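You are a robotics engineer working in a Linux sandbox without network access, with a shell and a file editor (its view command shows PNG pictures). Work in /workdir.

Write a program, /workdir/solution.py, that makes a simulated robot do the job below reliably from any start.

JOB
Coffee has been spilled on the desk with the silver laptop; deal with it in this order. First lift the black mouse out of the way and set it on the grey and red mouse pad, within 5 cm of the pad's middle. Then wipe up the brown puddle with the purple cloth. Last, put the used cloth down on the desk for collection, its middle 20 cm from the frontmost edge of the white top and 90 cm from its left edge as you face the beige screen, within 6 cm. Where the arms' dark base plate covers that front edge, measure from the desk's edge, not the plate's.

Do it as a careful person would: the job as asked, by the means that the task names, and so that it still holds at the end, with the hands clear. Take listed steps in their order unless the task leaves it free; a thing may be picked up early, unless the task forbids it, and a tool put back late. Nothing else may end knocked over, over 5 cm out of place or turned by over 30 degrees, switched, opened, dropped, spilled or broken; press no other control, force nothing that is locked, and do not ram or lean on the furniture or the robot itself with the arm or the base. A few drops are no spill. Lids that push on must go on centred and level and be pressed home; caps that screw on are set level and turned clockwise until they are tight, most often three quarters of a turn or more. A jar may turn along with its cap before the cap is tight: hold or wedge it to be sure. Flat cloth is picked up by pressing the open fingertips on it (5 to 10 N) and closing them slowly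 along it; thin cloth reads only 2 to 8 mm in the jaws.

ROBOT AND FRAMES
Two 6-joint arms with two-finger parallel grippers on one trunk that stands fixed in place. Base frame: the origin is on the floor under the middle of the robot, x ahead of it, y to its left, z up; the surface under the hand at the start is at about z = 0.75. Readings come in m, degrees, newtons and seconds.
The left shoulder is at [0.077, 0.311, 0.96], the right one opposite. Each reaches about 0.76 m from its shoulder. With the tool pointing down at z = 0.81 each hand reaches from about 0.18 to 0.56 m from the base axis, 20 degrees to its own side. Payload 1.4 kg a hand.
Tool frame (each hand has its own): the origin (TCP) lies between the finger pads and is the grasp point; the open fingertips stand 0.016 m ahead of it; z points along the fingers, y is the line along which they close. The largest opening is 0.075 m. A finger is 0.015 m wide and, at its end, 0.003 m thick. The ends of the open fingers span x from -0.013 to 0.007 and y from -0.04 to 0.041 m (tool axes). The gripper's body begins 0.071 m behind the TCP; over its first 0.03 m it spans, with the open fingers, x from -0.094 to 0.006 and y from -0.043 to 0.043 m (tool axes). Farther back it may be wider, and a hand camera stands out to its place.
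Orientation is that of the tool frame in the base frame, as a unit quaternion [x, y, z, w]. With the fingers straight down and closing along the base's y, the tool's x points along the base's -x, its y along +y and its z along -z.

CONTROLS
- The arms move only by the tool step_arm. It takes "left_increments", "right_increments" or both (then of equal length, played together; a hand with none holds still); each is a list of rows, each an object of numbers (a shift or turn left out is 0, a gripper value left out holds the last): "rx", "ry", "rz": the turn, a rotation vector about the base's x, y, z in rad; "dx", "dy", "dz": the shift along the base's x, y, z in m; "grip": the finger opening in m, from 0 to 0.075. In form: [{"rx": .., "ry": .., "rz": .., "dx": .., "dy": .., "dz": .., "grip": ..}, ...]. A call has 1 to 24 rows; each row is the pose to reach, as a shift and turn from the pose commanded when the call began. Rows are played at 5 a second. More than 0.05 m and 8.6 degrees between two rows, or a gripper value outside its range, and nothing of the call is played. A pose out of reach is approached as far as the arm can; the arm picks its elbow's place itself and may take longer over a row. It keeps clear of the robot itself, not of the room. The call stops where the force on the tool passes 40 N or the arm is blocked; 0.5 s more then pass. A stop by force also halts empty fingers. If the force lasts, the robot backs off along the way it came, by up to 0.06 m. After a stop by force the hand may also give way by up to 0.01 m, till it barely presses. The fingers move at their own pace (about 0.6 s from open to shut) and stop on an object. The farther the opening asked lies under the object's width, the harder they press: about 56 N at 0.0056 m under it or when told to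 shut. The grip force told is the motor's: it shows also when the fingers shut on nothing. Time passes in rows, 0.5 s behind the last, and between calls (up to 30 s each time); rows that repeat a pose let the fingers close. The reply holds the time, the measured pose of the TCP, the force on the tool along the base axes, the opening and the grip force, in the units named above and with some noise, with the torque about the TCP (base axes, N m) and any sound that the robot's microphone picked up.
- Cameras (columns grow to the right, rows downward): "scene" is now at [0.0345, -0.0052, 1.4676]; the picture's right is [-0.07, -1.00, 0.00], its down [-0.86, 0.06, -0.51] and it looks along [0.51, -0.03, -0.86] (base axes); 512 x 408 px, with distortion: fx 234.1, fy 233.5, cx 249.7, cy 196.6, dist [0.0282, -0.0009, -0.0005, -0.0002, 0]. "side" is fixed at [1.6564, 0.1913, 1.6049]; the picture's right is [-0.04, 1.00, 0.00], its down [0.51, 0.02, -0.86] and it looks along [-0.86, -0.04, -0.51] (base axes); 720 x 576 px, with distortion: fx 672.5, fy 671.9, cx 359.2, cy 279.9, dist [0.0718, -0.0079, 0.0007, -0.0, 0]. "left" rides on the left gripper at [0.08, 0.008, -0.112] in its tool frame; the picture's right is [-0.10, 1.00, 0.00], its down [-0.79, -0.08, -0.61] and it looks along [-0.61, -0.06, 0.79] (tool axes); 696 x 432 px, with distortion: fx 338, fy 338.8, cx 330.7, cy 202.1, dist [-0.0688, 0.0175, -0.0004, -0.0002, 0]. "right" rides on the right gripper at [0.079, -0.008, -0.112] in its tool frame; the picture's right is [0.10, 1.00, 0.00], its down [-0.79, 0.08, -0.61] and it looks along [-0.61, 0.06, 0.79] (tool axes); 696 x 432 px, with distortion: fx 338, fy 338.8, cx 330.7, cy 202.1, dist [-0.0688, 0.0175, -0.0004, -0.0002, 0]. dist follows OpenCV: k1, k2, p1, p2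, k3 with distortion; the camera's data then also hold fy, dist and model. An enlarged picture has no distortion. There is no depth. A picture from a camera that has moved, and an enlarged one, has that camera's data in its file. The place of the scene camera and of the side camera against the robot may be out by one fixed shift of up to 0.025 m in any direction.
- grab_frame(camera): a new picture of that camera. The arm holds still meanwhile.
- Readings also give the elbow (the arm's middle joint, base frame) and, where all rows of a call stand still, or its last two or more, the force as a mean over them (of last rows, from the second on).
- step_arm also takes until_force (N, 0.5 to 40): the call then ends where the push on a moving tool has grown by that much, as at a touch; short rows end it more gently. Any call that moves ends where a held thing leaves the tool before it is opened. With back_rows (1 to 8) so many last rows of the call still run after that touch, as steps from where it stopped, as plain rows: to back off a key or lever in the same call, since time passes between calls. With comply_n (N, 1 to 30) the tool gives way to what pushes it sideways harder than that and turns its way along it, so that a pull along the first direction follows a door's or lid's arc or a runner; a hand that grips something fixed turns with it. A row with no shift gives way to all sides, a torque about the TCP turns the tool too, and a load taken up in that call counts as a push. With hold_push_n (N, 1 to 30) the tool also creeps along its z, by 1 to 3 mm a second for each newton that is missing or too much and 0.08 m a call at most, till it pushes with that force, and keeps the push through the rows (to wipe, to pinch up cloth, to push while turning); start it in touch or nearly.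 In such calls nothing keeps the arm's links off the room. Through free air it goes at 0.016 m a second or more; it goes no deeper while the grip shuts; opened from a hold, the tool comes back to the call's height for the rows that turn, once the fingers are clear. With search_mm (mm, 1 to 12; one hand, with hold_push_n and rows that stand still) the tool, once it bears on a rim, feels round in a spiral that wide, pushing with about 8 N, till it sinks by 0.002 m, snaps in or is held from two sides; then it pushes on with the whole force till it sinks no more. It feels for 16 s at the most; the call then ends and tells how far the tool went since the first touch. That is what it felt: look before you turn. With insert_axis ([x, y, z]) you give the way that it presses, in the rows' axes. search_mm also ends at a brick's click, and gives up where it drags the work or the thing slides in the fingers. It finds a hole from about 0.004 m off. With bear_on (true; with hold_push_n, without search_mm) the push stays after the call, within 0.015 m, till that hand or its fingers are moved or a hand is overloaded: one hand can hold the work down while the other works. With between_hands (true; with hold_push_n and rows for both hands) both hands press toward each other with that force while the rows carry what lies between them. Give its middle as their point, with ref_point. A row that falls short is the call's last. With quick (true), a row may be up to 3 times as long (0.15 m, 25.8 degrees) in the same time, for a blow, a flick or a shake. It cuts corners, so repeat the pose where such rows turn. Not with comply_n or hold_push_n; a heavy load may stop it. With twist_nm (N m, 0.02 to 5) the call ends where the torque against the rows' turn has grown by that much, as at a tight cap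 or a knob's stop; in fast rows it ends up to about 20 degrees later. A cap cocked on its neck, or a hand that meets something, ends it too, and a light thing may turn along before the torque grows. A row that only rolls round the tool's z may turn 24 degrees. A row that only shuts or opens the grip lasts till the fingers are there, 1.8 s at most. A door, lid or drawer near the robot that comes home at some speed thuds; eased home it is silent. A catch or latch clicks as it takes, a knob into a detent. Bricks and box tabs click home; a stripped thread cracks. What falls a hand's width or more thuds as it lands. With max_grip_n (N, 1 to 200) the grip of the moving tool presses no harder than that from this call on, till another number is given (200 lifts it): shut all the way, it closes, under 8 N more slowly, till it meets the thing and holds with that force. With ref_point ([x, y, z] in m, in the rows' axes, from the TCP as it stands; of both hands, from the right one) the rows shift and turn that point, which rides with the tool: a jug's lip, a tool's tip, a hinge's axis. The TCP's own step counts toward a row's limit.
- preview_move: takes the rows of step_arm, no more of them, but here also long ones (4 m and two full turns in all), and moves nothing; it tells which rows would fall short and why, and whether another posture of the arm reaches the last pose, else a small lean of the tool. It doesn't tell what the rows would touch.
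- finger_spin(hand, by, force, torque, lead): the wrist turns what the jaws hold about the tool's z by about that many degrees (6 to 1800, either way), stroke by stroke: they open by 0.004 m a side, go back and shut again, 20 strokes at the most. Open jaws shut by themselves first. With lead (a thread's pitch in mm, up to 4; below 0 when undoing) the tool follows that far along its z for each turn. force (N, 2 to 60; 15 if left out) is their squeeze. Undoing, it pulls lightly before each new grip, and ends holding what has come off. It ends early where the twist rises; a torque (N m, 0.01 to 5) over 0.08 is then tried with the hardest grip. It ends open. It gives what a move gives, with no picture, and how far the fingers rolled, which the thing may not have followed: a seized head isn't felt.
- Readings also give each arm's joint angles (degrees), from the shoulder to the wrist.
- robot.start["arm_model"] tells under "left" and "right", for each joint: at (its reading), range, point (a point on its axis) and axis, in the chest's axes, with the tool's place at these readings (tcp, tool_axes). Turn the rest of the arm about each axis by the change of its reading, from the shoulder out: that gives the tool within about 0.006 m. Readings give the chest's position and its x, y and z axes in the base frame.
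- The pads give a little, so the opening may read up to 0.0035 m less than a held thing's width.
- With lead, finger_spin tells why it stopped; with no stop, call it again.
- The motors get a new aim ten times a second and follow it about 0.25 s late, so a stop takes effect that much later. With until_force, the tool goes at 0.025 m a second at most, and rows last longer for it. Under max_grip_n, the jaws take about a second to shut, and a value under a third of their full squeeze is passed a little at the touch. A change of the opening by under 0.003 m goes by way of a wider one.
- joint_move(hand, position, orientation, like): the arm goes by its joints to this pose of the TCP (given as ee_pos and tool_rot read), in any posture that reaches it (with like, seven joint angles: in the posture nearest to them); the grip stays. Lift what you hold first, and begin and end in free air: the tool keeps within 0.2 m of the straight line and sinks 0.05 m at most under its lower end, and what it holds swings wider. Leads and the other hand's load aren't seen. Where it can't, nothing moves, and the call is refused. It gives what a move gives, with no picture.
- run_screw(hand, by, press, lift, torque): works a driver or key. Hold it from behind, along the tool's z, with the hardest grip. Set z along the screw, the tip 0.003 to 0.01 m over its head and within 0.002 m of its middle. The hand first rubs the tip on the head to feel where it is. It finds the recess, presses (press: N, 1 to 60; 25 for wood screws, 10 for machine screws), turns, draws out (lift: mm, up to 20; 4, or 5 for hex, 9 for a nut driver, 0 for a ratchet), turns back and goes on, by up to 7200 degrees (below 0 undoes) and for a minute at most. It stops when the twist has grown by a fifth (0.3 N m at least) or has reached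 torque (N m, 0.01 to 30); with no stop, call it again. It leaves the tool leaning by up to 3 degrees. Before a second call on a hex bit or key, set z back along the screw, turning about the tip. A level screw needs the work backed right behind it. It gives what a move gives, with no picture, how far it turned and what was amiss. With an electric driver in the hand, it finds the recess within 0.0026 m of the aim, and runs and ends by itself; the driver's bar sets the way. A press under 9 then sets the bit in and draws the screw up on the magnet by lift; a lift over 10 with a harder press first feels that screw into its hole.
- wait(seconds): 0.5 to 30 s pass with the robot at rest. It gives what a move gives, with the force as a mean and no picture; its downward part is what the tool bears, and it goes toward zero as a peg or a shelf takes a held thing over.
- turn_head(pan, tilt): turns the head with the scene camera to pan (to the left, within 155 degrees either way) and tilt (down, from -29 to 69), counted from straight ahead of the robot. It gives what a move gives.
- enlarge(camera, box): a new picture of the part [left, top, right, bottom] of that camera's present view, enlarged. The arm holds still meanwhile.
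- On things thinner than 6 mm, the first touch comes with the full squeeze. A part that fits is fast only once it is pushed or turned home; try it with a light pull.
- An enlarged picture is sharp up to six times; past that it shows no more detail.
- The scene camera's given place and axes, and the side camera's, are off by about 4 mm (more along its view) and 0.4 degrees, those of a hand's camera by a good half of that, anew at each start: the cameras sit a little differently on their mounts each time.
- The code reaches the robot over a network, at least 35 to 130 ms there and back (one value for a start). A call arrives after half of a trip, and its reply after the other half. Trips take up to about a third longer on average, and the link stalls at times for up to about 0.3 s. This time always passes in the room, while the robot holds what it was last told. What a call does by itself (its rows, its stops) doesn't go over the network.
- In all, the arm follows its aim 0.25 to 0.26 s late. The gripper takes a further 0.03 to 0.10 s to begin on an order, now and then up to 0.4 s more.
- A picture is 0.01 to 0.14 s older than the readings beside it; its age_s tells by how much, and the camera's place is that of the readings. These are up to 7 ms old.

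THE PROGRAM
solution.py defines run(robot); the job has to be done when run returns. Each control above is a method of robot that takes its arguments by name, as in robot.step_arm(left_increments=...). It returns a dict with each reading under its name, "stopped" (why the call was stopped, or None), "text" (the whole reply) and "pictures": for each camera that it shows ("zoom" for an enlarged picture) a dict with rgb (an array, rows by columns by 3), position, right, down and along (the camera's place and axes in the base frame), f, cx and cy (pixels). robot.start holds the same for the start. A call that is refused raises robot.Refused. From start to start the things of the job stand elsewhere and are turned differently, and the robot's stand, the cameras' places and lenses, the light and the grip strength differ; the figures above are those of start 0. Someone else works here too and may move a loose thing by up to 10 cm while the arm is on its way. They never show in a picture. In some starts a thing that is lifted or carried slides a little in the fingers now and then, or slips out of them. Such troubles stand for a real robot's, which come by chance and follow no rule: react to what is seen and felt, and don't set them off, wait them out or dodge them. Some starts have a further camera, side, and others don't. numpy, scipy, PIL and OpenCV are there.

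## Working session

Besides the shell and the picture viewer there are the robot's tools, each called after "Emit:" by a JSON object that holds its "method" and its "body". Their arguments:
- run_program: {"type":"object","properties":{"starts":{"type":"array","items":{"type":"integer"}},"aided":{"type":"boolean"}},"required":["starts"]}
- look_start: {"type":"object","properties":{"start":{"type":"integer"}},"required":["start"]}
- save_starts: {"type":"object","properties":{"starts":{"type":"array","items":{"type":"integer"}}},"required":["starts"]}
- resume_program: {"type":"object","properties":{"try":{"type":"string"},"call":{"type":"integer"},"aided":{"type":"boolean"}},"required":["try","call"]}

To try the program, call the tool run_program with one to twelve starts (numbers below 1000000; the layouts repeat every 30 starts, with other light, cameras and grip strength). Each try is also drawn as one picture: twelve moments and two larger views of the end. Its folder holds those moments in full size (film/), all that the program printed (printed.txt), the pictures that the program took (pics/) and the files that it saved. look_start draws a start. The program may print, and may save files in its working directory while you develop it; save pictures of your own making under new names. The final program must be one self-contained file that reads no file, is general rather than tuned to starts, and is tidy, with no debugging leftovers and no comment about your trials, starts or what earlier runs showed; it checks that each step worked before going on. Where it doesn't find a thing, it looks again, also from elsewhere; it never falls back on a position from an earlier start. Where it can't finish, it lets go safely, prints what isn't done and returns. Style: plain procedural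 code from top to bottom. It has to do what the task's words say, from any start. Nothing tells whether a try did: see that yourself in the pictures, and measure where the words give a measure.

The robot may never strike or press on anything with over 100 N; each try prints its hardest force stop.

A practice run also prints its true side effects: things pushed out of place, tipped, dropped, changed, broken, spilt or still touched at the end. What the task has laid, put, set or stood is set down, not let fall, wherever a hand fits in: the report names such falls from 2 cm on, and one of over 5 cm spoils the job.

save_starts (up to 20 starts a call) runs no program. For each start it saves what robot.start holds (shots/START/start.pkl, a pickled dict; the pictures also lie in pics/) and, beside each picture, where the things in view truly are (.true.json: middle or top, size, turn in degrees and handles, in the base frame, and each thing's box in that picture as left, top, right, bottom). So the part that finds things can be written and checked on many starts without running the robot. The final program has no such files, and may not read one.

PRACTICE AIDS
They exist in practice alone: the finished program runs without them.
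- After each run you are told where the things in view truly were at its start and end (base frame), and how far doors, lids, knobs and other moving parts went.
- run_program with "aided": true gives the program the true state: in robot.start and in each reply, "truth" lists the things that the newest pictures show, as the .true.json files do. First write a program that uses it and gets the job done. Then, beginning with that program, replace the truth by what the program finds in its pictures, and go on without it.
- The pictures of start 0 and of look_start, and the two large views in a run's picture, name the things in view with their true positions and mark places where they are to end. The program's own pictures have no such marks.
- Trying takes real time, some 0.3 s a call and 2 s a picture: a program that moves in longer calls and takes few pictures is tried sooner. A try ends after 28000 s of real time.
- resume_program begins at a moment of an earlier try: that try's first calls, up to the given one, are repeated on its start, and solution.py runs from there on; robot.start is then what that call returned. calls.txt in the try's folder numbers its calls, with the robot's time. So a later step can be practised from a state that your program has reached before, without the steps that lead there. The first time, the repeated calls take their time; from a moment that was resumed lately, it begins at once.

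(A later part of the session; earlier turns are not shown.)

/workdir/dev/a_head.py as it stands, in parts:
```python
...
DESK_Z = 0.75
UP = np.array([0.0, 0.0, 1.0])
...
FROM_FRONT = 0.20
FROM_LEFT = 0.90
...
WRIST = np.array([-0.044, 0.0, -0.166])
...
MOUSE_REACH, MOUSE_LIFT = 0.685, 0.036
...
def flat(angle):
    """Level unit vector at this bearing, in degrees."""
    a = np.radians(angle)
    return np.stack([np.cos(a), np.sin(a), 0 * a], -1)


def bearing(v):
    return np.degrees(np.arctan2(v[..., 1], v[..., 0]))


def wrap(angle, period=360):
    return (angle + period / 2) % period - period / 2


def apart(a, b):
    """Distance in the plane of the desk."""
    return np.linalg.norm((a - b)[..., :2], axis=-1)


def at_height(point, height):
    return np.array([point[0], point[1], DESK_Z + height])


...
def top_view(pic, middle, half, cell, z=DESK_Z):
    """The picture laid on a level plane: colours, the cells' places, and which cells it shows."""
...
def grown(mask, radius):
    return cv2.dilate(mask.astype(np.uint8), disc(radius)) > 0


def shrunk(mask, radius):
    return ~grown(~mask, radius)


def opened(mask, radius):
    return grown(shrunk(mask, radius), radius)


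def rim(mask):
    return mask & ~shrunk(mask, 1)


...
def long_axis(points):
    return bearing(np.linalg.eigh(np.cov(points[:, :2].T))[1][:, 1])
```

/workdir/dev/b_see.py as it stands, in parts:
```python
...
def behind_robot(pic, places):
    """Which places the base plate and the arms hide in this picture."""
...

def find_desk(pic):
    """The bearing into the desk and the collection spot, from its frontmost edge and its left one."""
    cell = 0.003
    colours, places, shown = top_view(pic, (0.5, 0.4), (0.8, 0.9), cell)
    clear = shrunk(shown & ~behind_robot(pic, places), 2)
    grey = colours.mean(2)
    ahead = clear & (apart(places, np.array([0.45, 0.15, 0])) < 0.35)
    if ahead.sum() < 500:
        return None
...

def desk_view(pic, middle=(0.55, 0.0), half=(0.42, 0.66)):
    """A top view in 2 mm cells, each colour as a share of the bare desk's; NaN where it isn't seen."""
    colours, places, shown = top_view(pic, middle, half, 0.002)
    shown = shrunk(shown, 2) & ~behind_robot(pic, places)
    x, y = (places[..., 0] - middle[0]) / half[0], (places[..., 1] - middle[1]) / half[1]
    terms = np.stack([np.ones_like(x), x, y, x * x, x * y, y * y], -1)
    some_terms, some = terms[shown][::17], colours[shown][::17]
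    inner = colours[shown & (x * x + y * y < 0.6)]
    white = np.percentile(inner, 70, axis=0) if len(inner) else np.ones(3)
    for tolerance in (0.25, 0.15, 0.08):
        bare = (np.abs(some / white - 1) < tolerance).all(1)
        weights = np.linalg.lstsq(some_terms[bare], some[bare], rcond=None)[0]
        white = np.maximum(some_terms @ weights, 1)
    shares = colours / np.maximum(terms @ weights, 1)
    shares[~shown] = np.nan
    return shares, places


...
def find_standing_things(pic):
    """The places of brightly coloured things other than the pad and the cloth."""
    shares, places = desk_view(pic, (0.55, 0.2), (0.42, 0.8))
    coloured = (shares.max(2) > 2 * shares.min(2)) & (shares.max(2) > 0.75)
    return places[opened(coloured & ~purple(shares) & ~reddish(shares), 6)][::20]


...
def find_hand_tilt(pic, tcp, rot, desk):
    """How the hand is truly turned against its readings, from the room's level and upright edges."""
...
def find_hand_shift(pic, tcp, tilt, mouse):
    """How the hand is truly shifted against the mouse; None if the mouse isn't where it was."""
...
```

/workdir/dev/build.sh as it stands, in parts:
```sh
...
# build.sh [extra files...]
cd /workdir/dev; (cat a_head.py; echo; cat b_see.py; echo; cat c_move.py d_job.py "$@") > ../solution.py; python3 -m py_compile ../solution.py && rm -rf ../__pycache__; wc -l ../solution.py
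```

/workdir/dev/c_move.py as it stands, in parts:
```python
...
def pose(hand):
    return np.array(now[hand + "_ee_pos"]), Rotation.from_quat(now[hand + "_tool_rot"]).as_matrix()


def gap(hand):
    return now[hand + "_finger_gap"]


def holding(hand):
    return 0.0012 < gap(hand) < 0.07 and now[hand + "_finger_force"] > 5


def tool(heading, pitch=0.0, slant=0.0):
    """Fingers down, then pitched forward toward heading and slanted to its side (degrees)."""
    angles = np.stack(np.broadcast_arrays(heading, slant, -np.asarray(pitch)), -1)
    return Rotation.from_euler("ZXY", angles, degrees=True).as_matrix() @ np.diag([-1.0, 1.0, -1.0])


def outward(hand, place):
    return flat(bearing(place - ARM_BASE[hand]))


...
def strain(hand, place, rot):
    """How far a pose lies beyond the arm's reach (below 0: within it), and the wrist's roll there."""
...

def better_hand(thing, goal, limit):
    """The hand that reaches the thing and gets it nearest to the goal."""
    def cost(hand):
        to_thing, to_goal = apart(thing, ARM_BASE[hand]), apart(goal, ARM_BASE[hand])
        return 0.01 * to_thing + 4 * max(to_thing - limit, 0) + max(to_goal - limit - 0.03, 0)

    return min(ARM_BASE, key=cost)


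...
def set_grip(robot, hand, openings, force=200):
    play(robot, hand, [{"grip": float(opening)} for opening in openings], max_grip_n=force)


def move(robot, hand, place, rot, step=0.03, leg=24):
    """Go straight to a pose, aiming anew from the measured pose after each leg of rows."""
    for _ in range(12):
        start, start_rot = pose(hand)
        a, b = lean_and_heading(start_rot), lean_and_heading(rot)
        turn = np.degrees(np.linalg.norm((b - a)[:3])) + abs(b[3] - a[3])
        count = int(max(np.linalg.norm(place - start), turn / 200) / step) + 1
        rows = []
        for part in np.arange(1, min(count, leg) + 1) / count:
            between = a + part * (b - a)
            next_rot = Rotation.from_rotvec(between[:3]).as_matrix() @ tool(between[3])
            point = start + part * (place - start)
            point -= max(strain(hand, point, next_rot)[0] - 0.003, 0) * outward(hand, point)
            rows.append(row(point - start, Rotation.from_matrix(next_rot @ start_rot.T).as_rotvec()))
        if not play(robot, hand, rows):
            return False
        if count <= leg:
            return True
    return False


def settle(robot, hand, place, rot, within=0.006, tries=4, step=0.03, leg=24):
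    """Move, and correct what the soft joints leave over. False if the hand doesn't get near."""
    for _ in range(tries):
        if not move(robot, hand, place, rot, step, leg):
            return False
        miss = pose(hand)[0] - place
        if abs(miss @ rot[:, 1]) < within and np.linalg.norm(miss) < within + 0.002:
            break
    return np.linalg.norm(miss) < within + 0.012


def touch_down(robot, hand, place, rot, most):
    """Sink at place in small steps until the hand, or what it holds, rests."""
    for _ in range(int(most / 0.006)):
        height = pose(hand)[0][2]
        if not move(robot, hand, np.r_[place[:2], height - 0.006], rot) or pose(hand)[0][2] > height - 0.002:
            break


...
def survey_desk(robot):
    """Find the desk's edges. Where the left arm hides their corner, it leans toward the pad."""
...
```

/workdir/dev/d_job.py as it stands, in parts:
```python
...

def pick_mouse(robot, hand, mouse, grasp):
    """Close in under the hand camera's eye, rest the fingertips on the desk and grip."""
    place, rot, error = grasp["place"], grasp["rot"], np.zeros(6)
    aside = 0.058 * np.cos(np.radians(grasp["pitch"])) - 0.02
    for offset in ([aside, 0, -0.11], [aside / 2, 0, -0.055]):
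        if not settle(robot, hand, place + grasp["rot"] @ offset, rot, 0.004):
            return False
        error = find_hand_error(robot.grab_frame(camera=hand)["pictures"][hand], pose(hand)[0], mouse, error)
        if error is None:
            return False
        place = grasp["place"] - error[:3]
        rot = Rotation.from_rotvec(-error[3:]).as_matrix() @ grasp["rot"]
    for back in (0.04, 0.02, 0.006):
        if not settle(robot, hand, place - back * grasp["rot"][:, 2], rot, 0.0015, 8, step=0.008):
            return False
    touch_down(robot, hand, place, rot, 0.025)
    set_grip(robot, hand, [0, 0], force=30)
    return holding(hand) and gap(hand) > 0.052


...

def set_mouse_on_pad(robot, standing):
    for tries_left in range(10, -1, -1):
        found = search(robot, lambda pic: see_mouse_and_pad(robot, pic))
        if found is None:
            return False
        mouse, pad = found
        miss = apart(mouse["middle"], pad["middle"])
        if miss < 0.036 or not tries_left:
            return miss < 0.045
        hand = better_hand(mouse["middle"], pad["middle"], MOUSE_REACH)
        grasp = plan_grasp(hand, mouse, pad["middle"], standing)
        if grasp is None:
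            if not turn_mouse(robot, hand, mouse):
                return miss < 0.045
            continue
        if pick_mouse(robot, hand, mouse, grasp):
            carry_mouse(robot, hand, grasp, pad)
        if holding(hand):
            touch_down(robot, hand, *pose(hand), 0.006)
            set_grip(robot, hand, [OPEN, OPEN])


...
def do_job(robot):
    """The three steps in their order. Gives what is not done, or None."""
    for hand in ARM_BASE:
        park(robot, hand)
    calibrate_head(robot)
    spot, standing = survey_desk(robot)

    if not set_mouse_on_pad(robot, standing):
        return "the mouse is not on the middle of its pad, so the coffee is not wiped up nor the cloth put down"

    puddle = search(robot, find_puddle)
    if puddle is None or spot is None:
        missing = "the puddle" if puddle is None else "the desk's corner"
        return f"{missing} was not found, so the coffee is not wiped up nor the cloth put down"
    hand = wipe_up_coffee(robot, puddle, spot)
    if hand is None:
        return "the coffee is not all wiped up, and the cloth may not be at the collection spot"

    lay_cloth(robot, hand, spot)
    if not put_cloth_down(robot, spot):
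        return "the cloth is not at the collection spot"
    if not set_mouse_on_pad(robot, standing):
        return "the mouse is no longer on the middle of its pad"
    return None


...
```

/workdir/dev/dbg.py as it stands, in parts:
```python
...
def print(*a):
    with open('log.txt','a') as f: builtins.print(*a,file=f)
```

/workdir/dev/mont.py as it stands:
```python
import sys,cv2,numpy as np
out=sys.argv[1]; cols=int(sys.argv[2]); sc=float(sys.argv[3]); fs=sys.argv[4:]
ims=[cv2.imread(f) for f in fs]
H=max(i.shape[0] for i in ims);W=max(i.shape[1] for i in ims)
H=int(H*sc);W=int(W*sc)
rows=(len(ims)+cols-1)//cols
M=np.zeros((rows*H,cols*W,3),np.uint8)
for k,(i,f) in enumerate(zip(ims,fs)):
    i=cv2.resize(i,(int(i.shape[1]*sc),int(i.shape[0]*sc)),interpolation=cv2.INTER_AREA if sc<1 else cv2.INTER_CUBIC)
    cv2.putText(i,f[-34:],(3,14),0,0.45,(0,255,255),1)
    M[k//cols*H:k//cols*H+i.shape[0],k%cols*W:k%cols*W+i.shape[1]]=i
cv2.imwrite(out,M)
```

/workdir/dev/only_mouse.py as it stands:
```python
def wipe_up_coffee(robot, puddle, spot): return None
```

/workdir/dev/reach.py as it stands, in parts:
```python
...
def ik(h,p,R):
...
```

View /tmp/m.png

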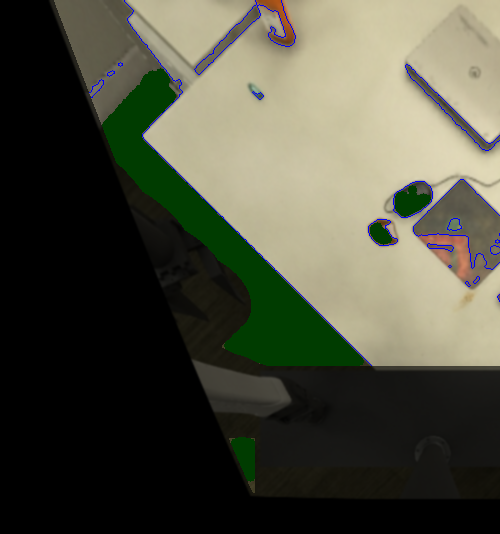

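```bash
cd /workdir/dev && python3 - <<'E'
s=open('b_see.py').read()
a=s.index('def find_desk');b=s.index('def desk_view')
s=s[:a]+'''def straight_edges(points, normals, cell):
    """The longest straight runs among edge points whose light side lies away from the robot."""
    edges = []
    for _ in range(4):
        runs = []
        for angle in np.arange(-80, 80, 0.5):
            facing, offsets = np.abs(wrap(normals - angle)) < 15, points @ flat(angle)
            counts, bins = np.histogram(offsets[facing], np.arange(-0.3, 0.6, cell))
            middle = bins[np.convolve(counts, [1, 1, 1], "same").argmax()] + cell / 2
            runs.append(facing & (np.abs(offsets - middle) < 2 * cell))
        longest = max(runs, key=np.sum)
        if longest.sum() * cell > 0.12:
            edges.append(points[longest])
        points, normals = points[~longest], normals[~longest]
    return edges


def find_desk(pic):
    """The bearing into the desk and the collection spot, from its frontmost edge and its left one."""
    cell = 0.003
    colours, places, shown = top_view(pic, (0.5, 0.4), (0.8, 0.9), cell)
    clear = shrunk(shown & ~behind_robot(pic, places), 2)
    grey = colours.mean(2)
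    ahead = clear & (apart(places, np.array([0.45, 0.15, 0])) < 0.35)
    if ahead.sum() < 500:
        return None
    white = np.percentile(grey[ahead], 80)
    top = opened(grey > 0.55 * white, 2)
    border = rim(top) & clear & grown(opened((grey < 0.42 * white) & clear, 4), 4)
    lighter = bearing(np.stack(np.gradient(cv2.GaussianBlur(grey, (0, 0), 2)), -1))

    for edge in straight_edges(places[border], lighter[border], cell):
        angle = wrap(long_axis(edge) + 90, 180)
        inward, leftward = flat(angle), flat(angle + 90)
        front = np.mean(edge @ inward) - cell / 2
        depth = places @ inward - front

        # The left edge starts at right angles where the front edge ends.
        at_end = np.abs(places @ leftward - np.percentile(edge @ leftward, 98)) < 0.05
        side = border & at_end & (np.abs(depth - 0.05) < 0.035) & (np.abs(wrap(lighter - angle + 90)) < 25)
        if side.sum() * cell < 0.025:
            continue
        left = np.median(places[side] @ leftward) + cell / 2

        # The frontmost edge has the white top behind it, and none in front.
        beside = clear & (np.abs(left - places @ leftward - FROM_LEFT / 2) < FROM_LEFT / 2)
        behind, before = (top[beside & (np.abs(depth - middle) < 0.06)] for middle in (0.08, -0.08))
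        if behind.sum() > 0.8 * behind.size and before.sum() < 0.03 * before.size:
            spot = at_height((front + FROM_FRONT) * inward + (left - FROM_LEFT) * leftward, 0)
            return dict(axis=angle, spot=spot, standing=find_standing_things(pic))
    return None


'''+s[b:]
open('b_see.py','w').write(s)

s=open('c_move.py').read()
s=s.replace('''def better_hand(''','''def reachable(hand, place, rot):
    """The place, drawn in toward the arm's base as far as is needed to reach it."""
    return place - max(strain(hand, place, rot)[0] - 0.003, 0) * outward(hand, place + rot @ WRIST)


def better_hand(''')
s=s.replace('''            point = start + part * (place - start)
            point -= max(strain(hand, point, next_rot)[0] - 0.003, 0) * outward(hand, point)
''','''            point = reachable(hand, start + part * (place - start), next_rot)
''')
s=s.replace('''miss = pose(hand)[0] - place
''','''miss = pose(hand)[0] - reachable(hand, place, rot)
''')
open('c_move.py','w').write(s)

s=open('d_job.py').read()
a=s.index('def pick_mouse');b=s.index('def set_mouse_on_pad')
s=s[:a]+'''def pick_mouse(robot, hand, mouse, grasp, desk):
    """Close in under the hand camera's eye, rest the fingertips on the desk and grip."""
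    place, rot = grasp["place"], grasp["rot"]
    aside = 0.058 * np.cos(np.radians(grasp["pitch"])) - 0.02
    for offset in ([aside, 0, -0.11], [aside / 2, 0, -0.055]):
        if not settle(robot, hand, place + grasp["rot"] @ offset, rot, 0.004):
            return False
        pic = robot.grab_frame(camera=hand)["pictures"][hand]
        tilt = find_hand_tilt(pic, *pose(hand), desk)
        shift = find_hand_shift(pic, pose(hand)[0], tilt, mouse)
        if shift is None:
            return False
        place, rot = grasp["place"] - shift, Rotation.from_rotvec(-tilt).as_matrix() @ grasp["rot"]
    for back in (0.04, 0.02, 0.006):
        if not settle(robot, hand, place - back * grasp["rot"][:, 2], rot, 0.0015, 8, step=0.008):
            return False
    touch_down(robot, hand, place, rot, 0.025)
    set_grip(robot, hand, [0, 0], force=30)
    return holding(hand) and gap(hand) > 0.052


def carry_mouse(robot, hand, grasp, goal):
    """Carry the mouse low to the goal, and lower it until it rests there."""
    start, rot = pose(hand)
    if settle(robot, hand, start + MOUSE_LIFT * UP, rot, 0.004, step=0.012):
        out = outward(hand, goal)
        place, rot = at_height(goal + grasp["along"] * out, start[2] - DESK_Z), tool(bearing(out), grasp["pitch"])
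        if settle(robot, hand, place + MOUSE_LIFT * UP, rot, step=0.02, leg=5) and holding(hand):
            settle(robot, hand, place + 0.012 * UP, rot, 0.003, 3, step=0.008)


'''+s[b:]
s=s.replace('set_mouse_on_pad(robot, standing)','set_mouse_on_pad(robot, desk)').replace('pad["middle"], standing)','pad["middle"], desk["standing"])')
s=s.replace('''        if pick_mouse(robot, hand, mouse, grasp):
            carry_mouse(robot, hand, grasp, pad)
        if holding(hand):
            touch_down(robot, hand, *pose(hand), 0.006)''','''        if pick_mouse(robot, hand, mouse, grasp, desk):
            carry_mouse(robot, hand, grasp, pad["middle"])
        if holding(hand):
            touch_down(robot, hand, *pose(hand), 0.06)''')
s=s.replace('''    spot, standing = survey_desk(robot)
''','''    desk = survey_desk(robot)
    if desk is None:
        return "all three steps, as the desk's edges were not found"
    spot = desk["spot"]
''')
s=s.replace('''    if puddle is None or spot is None:
        missing = "the puddle" if puddle is None else "the desk's corner"
        return f"{missing} was''','''    if puddle is None:
        return "the puddle was''')
open('d_job.py','w').write(s)
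E
python3 t7.py | grep -v hand | cut -c1-40; ./build.sh trace.py only_mouse.py
```

```text
30 [ -3.8   1.8 -15.7  -0.7   0.9  -0.2]
   parked None
   (array([-6. ,  1.4]), -0.1)   (array(
34 [ -5.7  -3.  -18.6  -2.4   2.3  -0.6]
   (array([5. , 0.9]), -44.8)   (array([
35 [-1.   5.9 -3.7 -0.8  0.4 -4.4]
   parked None
   (array([-1.9,  3.2]), -0.1)   (array(
   (array([2.6, 3.7]), 0.1)   (array([-0
   (array([-1. ,  3.4]), -0.0)   (array(
36 [-15.9  -5.2   1.   -0.4  -1.4  -2.6]
   parked None
   (array([-6.3, 17.2]), -0.1)   (array(
   None   None   None[ 2.  -3.1 -1.8  0.
   parked None
37 [ -5.8  -7.4 -11.2   0.5   2.9   4.5]
   parked None
   (array([-4. ,  1.1]), -0.1)   (array(
45 [-4.3  4.2 -7.7 -1.2 -2.4  2.5]
   parked None
   (array([-0.3,  2.3]), -0.1)   (array(
1008 ../solution.py
```

Emit:
{"method": "run_program", "body": {"starts": [45,47,40]}}

```text
start 45: the program ran to its end; ended at 54 s after 44 calls; force stops 0; side effects: none; picture: runs/008_start45/film.png
truly, at the start (base frame, m): mouse middle [0.609, 0.351, 0.768], turned -172.0 degrees; mouse pad middle [0.643, -0.004, 0.751], its own corners [[0.538, 0.123, 0.752], [0.538, -0.13, 0.752], [0.749, -0.13, 0.752], [0.749, 0.122, 0.752]], 100% lying open; purple cloth middle [0.672, -0.283, 0.757], its own corners [[0.772, -0.368, 0.752], [0.774, -0.363, 0.755], [0.773, -0.359, 0.759], [0.76, -0.368, 0.763]], 26% lying open; desk front strip top [0.296, 0.345, 0.75], turned -90.0 degrees; USB stick middle [0.5, 0.744, 0.754], turned 0.0 degrees; right mouse button middle [0.599, 0.318, 0.773], turned to -0.0 degrees (shut 0.0, open 2.0); scroll wheel middle [0.613, 0.32, 0.774], turned to 0.0 degrees (shut 0.0, open 360.0); left mouse button middle [0.626, 0.321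, 0.774], turned to -0.0 degrees (shut 0.0, open 2.0); surface cleaner bottle trigger middle [0.691, 0.771, 0.93], turned to -0.0 degrees (shut 0.0, open 20.0)
truly, at the end (base frame, m): mouse middle [0.61, 0.008, 0.77], turned -117.0 degrees; mouse pad middle [0.643, -0.004, 0.751], its own corners [[0.538, 0.123, 0.752], [0.538, -0.13, 0.752], [0.749, -0.13, 0.752], [0.749, 0.122, 0.752]], 100% lying open; purple cloth middle [0.672, -0.283, 0.757], its own corners [[0.772, -0.368, 0.752], [0.774, -0.363, 0.755], [0.773, -0.359, 0.759], [0.76, -0.368, 0.763]], 26% lying open; desk front strip top [0.296, 0.345, 0.75], turned -90.0 degrees
truly, parts that move: right mouse button turns from 0 (shut) to 2 (open) degrees: -0 at the start, -0 to -0 on the way, -0 at the end; scroll wheel turns from 0 (shut) to 360 (open) degrees: 0 at the start, 0 to 0 on the way, -0 at the end; left mouse button turns from 0 (shut) to 2 (open) degrees: -0 at the start, -0 to -0 on the way, -0 at the end; surface cleaner bottle trigger turns from 0 (shut) to 20 (open) degrees: -0 at the start, -0 to -0 on the way, -0 at the end; laptop lid turns from 0 (shut) to 130 (open) degrees: -0 at the start, -0 to -0 on the way, -0 at the end
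Not done: the coffee is not all wiped up, and the cloth may not be at the collection spot.

start 47: the program ran to its end; ended at 58 s after 47 calls; force stops 0; side effects: none; picture: runs/008_start47/film.png
truly, at the start (base frame, m): mouse middle [0.598, 0.233, 0.768], turned -15.0 degrees; mouse pad middle [0.593, -0.054, 0.751], its own corners [[0.488, 0.073, 0.752], [0.488, -0.18, 0.752], [0.699, -0.18, 0.752], [0.699, 0.072, 0.752]], 100% lying open; purple cloth middle [0.622, -0.333, 0.757], its own corners [[0.722, -0.418, 0.752], [0.724, -0.413, 0.755], [0.723, -0.409, 0.759], [0.71, -0.418, 0.763]], 26% lying open; desk front strip top [0.246, 0.295, 0.75], turned -90.0 degrees; USB stick middle [0.45, 0.694, 0.754], turned 0.0 degrees; left mouse button middle [0.593, 0.267, 0.774], turned to -0.0 degrees (shut 0.0, open 2.0)
truly, at the end (base frame, m): mouse middle [0.606, -0.061, 0.77], turned -123.0 degrees; mouse pad middle [0.593, -0.054, 0.751], its own corners [[0.488, 0.073, 0.752], [0.488, -0.18, 0.752], [0.699, -0.18, 0.752], [0.699, 0.072, 0.752]], 100% lying open; purple cloth middle [0.622, -0.333, 0.757], its own corners [[0.722, -0.418, 0.752], [0.724, -0.413, 0.755], [0.723, -0.409, 0.759], [0.71, -0.418, 0.763]], 26% lying open; desk front strip top [0.246, 0.295, 0.75], turned -90.0 degrees; USB stick middle [0.45, 0.694, 0.754], turned 0.0 degrees
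truly, parts that move: left mouse button turns from 0 (shut) to 2 (open) degrees: -0 at the start, -0 to -0 on the way, -0 at the end; scroll wheel turns from 0 (shut) to 360 (open) degrees: 0 at the start, 0 to 0 on the way, 0 at the end; right mouse button turns from 0 (shut) to 2 (open) degrees: -0 at the start, -0 to -0 on the way, -0 at the end; laptop lid turns from 0 (shut) to 130 (open) degrees: -0 at the start, -0 to -0 on the way, -0 at the end
Not done: the coffee is not all wiped up, and the cloth may not be at the collection spot.

start 40: the program ran to its end; ended at 66 s after 51 calls; force stops 0; side effects: none; picture: runs/008_start40/film.png
truly, at the start (base frame, m): mouse middle [0.534, 0.309, 0.768], turned 175.0 degrees; mouse pad middle [0.593, -0.054, 0.751], its own corners [[0.488, 0.073, 0.752], [0.488, -0.18, 0.752], [0.699, -0.18, 0.752], [0.699, 0.072, 0.752]], 100% lying open; purple cloth middle [0.622, -0.333, 0.757], its own corners [[0.722, -0.418, 0.752], [0.724, -0.413, 0.755], [0.723, -0.409, 0.759], [0.71, -0.418, 0.763]], 26% lying open; desk front strip top [0.246, 0.295, 0.75], turned -90.0 degrees; USB stick middle [0.45, 0.694, 0.754], turned 0.0 degrees; right mouse button middle [0.516, 0.279, 0.773], turned to -0.0 degrees (shut 0.0, open 2.0); scroll wheel middle [0.531, 0.278, 0.774], turned to 0.0 degrees (shut 0.0, open 360.0); left mouse button middle [0.544, 0.276, 0.774], turned to -0.0 degrees (shut 0.0, open 2.0)
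truly, at the end (base frame, m): mouse middle [0.604, -0.058, 0.773], turned 57.0 degrees; mouse pad middle [0.593, -0.054, 0.751], its own corners [[0.488, 0.073, 0.752], [0.488, -0.18, 0.752], [0.699, -0.18, 0.752], [0.699, 0.072, 0.752]], 100% lying open; purple cloth middle [0.622, -0.333, 0.757], its own corners [[0.722, -0.418, 0.752], [0.724, -0.413, 0.755], [0.723, -0.409, 0.759], [0.71, -0.418, 0.763]], 26% lying open; desk front strip top [0.246, 0.295, 0.75], turned -90.0 degrees; USB stick middle [0.45, 0.694, 0.754], turned 0.0 degrees
truly, parts that move: right mouse button turns from 0 (shut) to 2 (open) degrees: -0 at the start, -0 to -0 on the way, -0 at the end; scroll wheel turns from 0 (shut) to 360 (open) degrees: 0 at the start, 0 to 0 on the way, 0 at the end; left mouse button turns from 0 (shut) to 2 (open) degrees: -0 at the start, -0 to -0 on the way, -0 at the end; laptop lid turns from 0 (shut) to 130 (open) degrees: -0 at the start, -0 to -0 on the way, -0 at the end
Not done: the coffee is not all wiped up, and the cloth may not be at the collection spot.
```

```bash
cd /workdir && python3 dev/mont.py /tmp/m2.png 4 0.6 $(for s in 007_start30 007_start34 007_start37 008_start40; do ls runs/$s/pics/*zoom.png | tail -2 | head -1; done); cd dev; cat > t9.py <<'E'
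from reach import *
import sys
import matplotlib; matplotlib.use('Agg'); import matplotlib.pyplot as plt
fig,ax=plt.subplots(2,6,figsize=(18,6))
for d in sorted(glob.glob('../runs/008*')):
    L=[json.loads(l) for l in open(d+'/arm.jsonl')];L=[l for l in L if l['h']=='left']
    p=np.array(L[0]['p0']);R=Rot.from_quat(L[0]['r0']);qp=ik('left',p,R.as_matrix())[1];out=[]
    print(d,L[0]['F0'],sum(l['odd'] for l in L))
    for l in L:
        g=lambda *k:np.array([l['last'].get(x,0) for x in k])
        p=p+g('dx','dy','dz');R=Rot.from_rotvec(g('rx','ry','rz'))*R
        qc=ik('left',p,R.as_matrix())[1];pm=np.array(l['p']);Rm=Rot.from_quat(l['r']);qm=ik('left',pm,Rm.as_matrix())[1]
        Ji=np.array([np.radians(ik('left',pm+e[:3]*1e-5,(Rot.from_rotvec(e[3:]*1e-5)*Rm).as_matrix())[1]-qm)/1e-5 for e in np.eye(6)]).T
        tau=-np.linalg.inv(Ji).T@np.r_[l['F'],l['M']]
        out.append([qm-qp,qc-qm,tau]);qp=qm
    out=np.array(out)
    for j in range(6):
        ax[0,j].plot(np.arcsinh(out[:,0,j]*2),out[:,1,j],'.');ax[1,j].plot(out[:,2,j],out[:,1,j],'.');ax[0,j].grid(True);ax[1,j].grid(True)
plt.tight_layout();plt.savefig('/tmp/m.png',dpi=85)
E
python3 t9.py
```

```text
Traceback (most recent call last):
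  File "/workdir/dev/t9.py", line 3, in <module>
    import matplotlib; matplotlib.use('Agg'); import matplotlib.pyplot as plt
    ^^^^^^^^^^^^^^^^^
ModuleNotFoundError: No module named 'matplotlib'
```

View /tmp/m2.png

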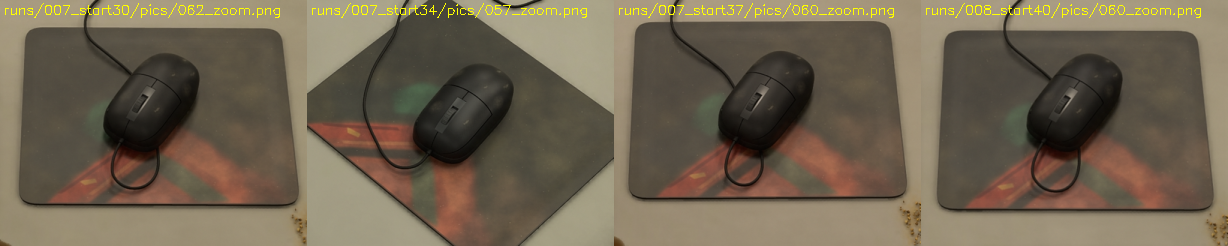

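```bash
cd /workdir/dev; cat > plt.py <<'E'
import numpy as np,cv2
class Ax:
    def __init__(s): s.d=[]
    def plot(s,x,y,*a): s.d.append((np.array(x),np.array(y)))
    def grid(s,*a): pass
    def im(s,n=260):
        im=np.full((n,n,3),255,np.uint8);X=max(abs(x).max() for x,y in s.d)*1.05;Y=max(abs(y).max() for x,y in s.d)*1.05
        cv2.line(im,(n//2,0),(n//2,n),(200,)*3);cv2.line(im,(0,n//2),(n,n//2),(200,)*3);cv2.rectangle(im,(0,0),(n-1,n-1),0)
        for k,(x,y) in enumerate(s.d):
            for a,b in zip(x,y): cv2.circle(im,(int(n/2*(1+a/X)),int(n/2*(1-b/Y))),2,[(255,0,0),(0,160,0),(0,0,255),(0,160,200),(200,0,200),(0,0,0)][k%6],-1)
        cv2.putText(im,f'x{X:.2f} y{Y:.2f}',(4,14),0,.45,0);return im
def grid(r,c): return np.array([[Ax() for _ in range(c)] for _ in range(r)])
def save(ax): cv2.imwrite('/tmp/m.png',np.vstack([np.hstack([a.im() for a in r]) for r in ax]))
E
sed -i 's/^import matplotlib.*/import plt/; s/^fig,ax=.*/ax=plt.grid(2,6)/; s/^plt.tight.*/plt.save(ax)/' t9.py; python3 t9.py
```

```text
../runs/008_start40 [-0.1, 0.4, -0.2] 0
../runs/008_start45 [0.3, -1.0, -1.0] 0
../runs/008_start47 [-0.1, 0.3, 0.4] 0
```

View /tmp/m.png

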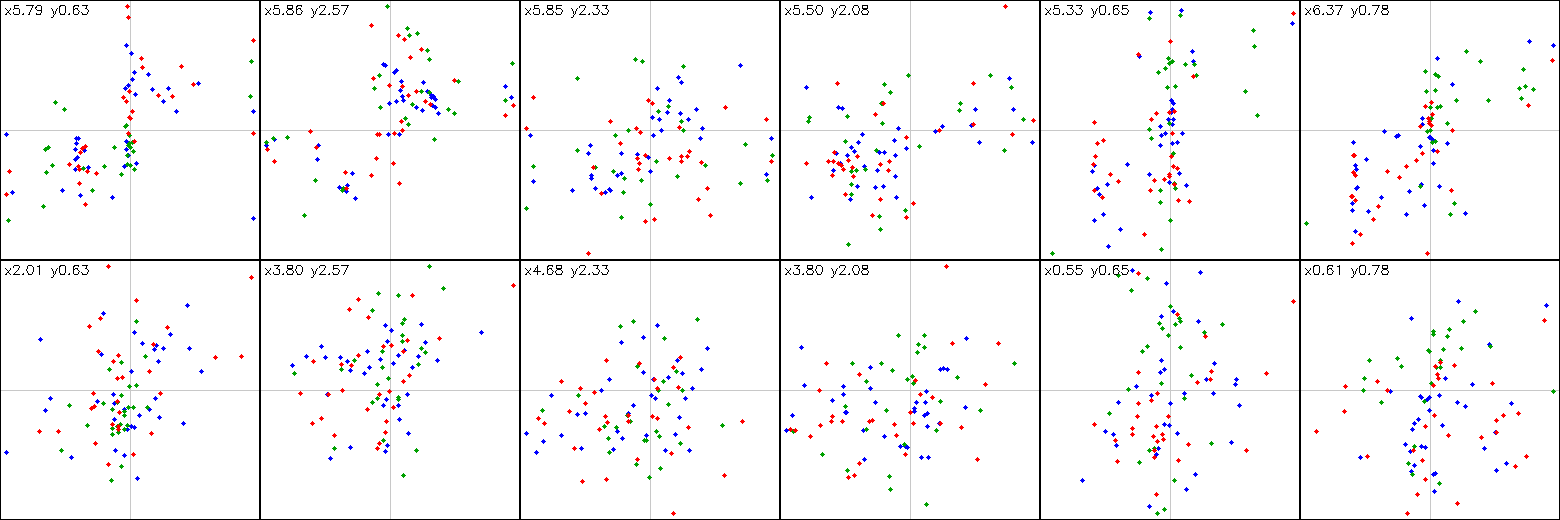

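```bash
cd /workdir; ls; ls dev runs; cat dev/build.sh; cat dev/a_head.py
```

```text
dev
pics
runs
shots
solution.py
start0
dev:
a_head.py
b_see.py
build.sh
c_move.py
cal.py
camerr.npy
d_job.py
dbg.py
e1.py
e2.py
e3.py
kin.py
lib.py
manh.py
mont.py
motion.py
o1.py
o2.py
o3.py
off.py
only_mouse.py
plt.py
reach.py
shape.py
sum.py
t1.py
t2.py
t3.py
t4.py
t5.py
t6.py
t7.py
t8.py
t9.py
trace.py

runs:
002_start4
003_start0
004_start0
005_start1
005_start13
005_start4
005_start5
006_start0
006_start2
006_start5
006_start6
007_start30
007_start34
007_start35
007_start36
007_start37
007_start45
008_start40
008_start45
008_start47
#!/bin/bash
# build.sh [extra files...]
cd /workdir/dev; (cat a_head.py; echo; cat b_see.py; echo; cat c_move.py d_job.py "$@") > ../solution.py; python3 -m py_compile ../solution.py && rm -rf ../__pycache__; wc -l ../solution.py
"""Set the mouse on its pad, wipe up the coffee, and lay the cloth down for collection."""

import cv2
import numpy as np
from scipy import ndimage
from scipy.optimize import least_squares
from scipy.spatial.transform import Rotation

DESK_Z = 0.75
UP = np.array([0.0, 0.0, 1.0])

# Where the used cloth goes, measured from the desk's edges.
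FROM_FRONT = 0.20
FROM_LEFT = 0.90

# The robot. Points of the hand are in the tool frame.
OPEN = 0.075
ARM_BASE = {"left": np.array([0.06, 0.3, 0.0]), "right": np.array([0.06, -0.3, 0.0])}
SHOULDER_Z = 0.96
STRETCH = 0.503
WRIST = np.array([-0.044, 0.0, -0.166])
HAND_CAMERA = np.array([0.089, 0.0, -0.124])
GRIPPER_OUTLINE = np.array([[0, side * y, z] for side in (-1, 1)
                            for y, z in ((0.044, 0.026), (0.068, -0.053), (0.045, -0.11))])
PLATE_BACK, PLATE_FRONT, PLATE_SIDE, PLATE_Z = -0.0755, 0.1539, 0.4136, 0.8866

# The things. The mouse is given as sections from tail to nose:
# place along it, half width, height of the side wall, height of the dome.
PAD_HALF = np.array([0.131, 0.111])
MOUSE_SECTIONS = 0.001 * np.array([
    [-58.5, 8.7, 8, 11.2], [-55, 17.5, 9, 19.8], [-47, 24.4, 13, 26.8], [-35, 29.4, 15, 32.3],
    [-18, 31.4, 16, 36.0], [0, 31.5, 16, 35.9], [20, 31.5, 15.5, 34.1], [38, 30.4, 15.5, 31.0],
    [50, 25.7, 14, 26.3], [56, 16.6, 12, 20.4], [58.5, 6.3, 10, 15.1]])

# How far from its base an arm can handle each thing, and how high it lifts it.
MOUSE_REACH, MOUSE_LIFT = 0.685, 0.036
CLOTH_REACH, CLOTH_LIFT = 0.635, 0.16

now = {}                  # the robot's newest readings
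head_error = np.zeros(6)  # shift (base frame) and turn (own frame) of the head camera


# ---------------------------------------------------------------- geometry

def flat(angle):
    """Level unit vector at this bearing, in degrees."""
    a = np.radians(angle)
    return np.stack([np.cos(a), np.sin(a), 0 * a], -1)


def bearing(v):
    return np.degrees(np.arctan2(v[..., 1], v[..., 0]))


def wrap(angle, period=360):
    return (angle + period / 2) % period - period / 2


def apart(a, b):
    """Distance in the plane of the desk."""
    return np.linalg.norm((a - b)[..., :2], axis=-1)


def at_height(point, height):
    return np.array([point[0], point[1], DESK_Z + height])


def bounded(residuals):
    """Residuals that level off, so that outliers do not pull a fit."""
    return residuals / np.sqrt(1 + residuals**2)


def project(pic, points):
    """Pixels of points in the base frame."""
    d = points - pic["position"]
    depth = np.maximum(d @ pic["along"], 1e-3)
    x, y = d @ pic["right"] / depth, d @ pic["down"] / depth
    r2 = np.minimum(x * x + y * y, 6)
    k1, k2, p1, p2, k3 = pic.get("dist", np.zeros(5))
    gain = 1 + r2 * (k1 + r2 * (k2 + r2 * k3))
    u = x * gain + 2 * p1 * x * y + p2 * (r2 + 2 * x * x)
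    v = y * gain + 2 * p2 * x * y + p1 * (r2 + 2 * y * y)
    return np.stack([pic["f"] * u + pic["cx"], pic.get("fy", pic["f"]) * v + pic["cy"]], -1)


def rays_through(pic, pixels):
    lens = np.array([[pic["f"], 0, pic["cx"]], [0, pic.get("fy", pic["f"]), pic["cy"]], [0, 0, 1]])
    dist = np.array(pic.get("dist", np.zeros(5)), float)
    xy = cv2.undistortPoints(np.array(pixels, float).reshape(-1, 1, 2), lens, dist)[:, 0]
    return xy[:, :1] * pic["right"] + xy[:, 1:] * pic["down"] + pic["along"]


def on_plane(pic, pixels, z):
    """Where the rays through these pixels meet the level plane at z."""
    rays = rays_through(pic, pixels)
    return pic["position"] + rays * ((z - pic["position"][2]) / rays[:, 2:])


def corrected(pic, error):
    """The picture with its camera shifted and turned by this error."""
    axes = np.stack([pic["right"], pic["down"], pic["along"]], 1)
    right, down, along = (axes @ Rotation.from_rotvec(error[3:]).as_matrix()).T
    return dict(pic, position=pic["position"] + error[:3], right=right, down=down, along=along)


def in_picture(pic, pixels, margin=1):
    size = np.array(pic["rgb"].shape[1::-1])
    return ((pixels >= margin) & (pixels < size - 1 - margin)).all(-1)


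def top_view(pic, middle, half, cell, z=DESK_Z):
    """The picture laid on a level plane: colours, the cells' places, and which cells it shows."""
    x, y = np.meshgrid(np.arange(-half[0], half[0], cell) + middle[0],
                       np.arange(-half[1], half[1], cell) + middle[1], indexing="ij")
    places = np.stack([x, y, np.full_like(x, z)], -1)
    pixels = project(pic, places).clip(-9, 9999).astype(np.float32)
    colours = cv2.remap(pic["rgb"].astype(np.float32), pixels, None, cv2.INTER_LINEAR)
    return cv2.GaussianBlur(colours, (0, 0), 0.8) + 0.5, places, in_picture(pic, pixels)


def disc(radius):
    return cv2.getStructuringElement(cv2.MORPH_ELLIPSE, (2 * radius + 1, 2 * radius + 1))


def grown(mask, radius):
    return cv2.dilate(mask.astype(np.uint8), disc(radius)) > 0


def shrunk(mask, radius):
    return ~grown(~mask, radius)


def opened(mask, radius):
    return grown(shrunk(mask, radius), radius)


def rim(mask):
    return mask & ~shrunk(mask, 1)


def blobs(mask, least, most=np.inf):
    """The connected parts with so many cells, largest first."""
    labels, _ = ndimage.label(mask)
    sizes = np.bincount(labels.ravel())
    return [labels == i for i in np.argsort(-sizes) if i and least <= sizes[i] <= most]


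def long_axis(points):
    return bearing(np.linalg.eigh(np.cov(points[:, :2].T))[1][:, 1])
```

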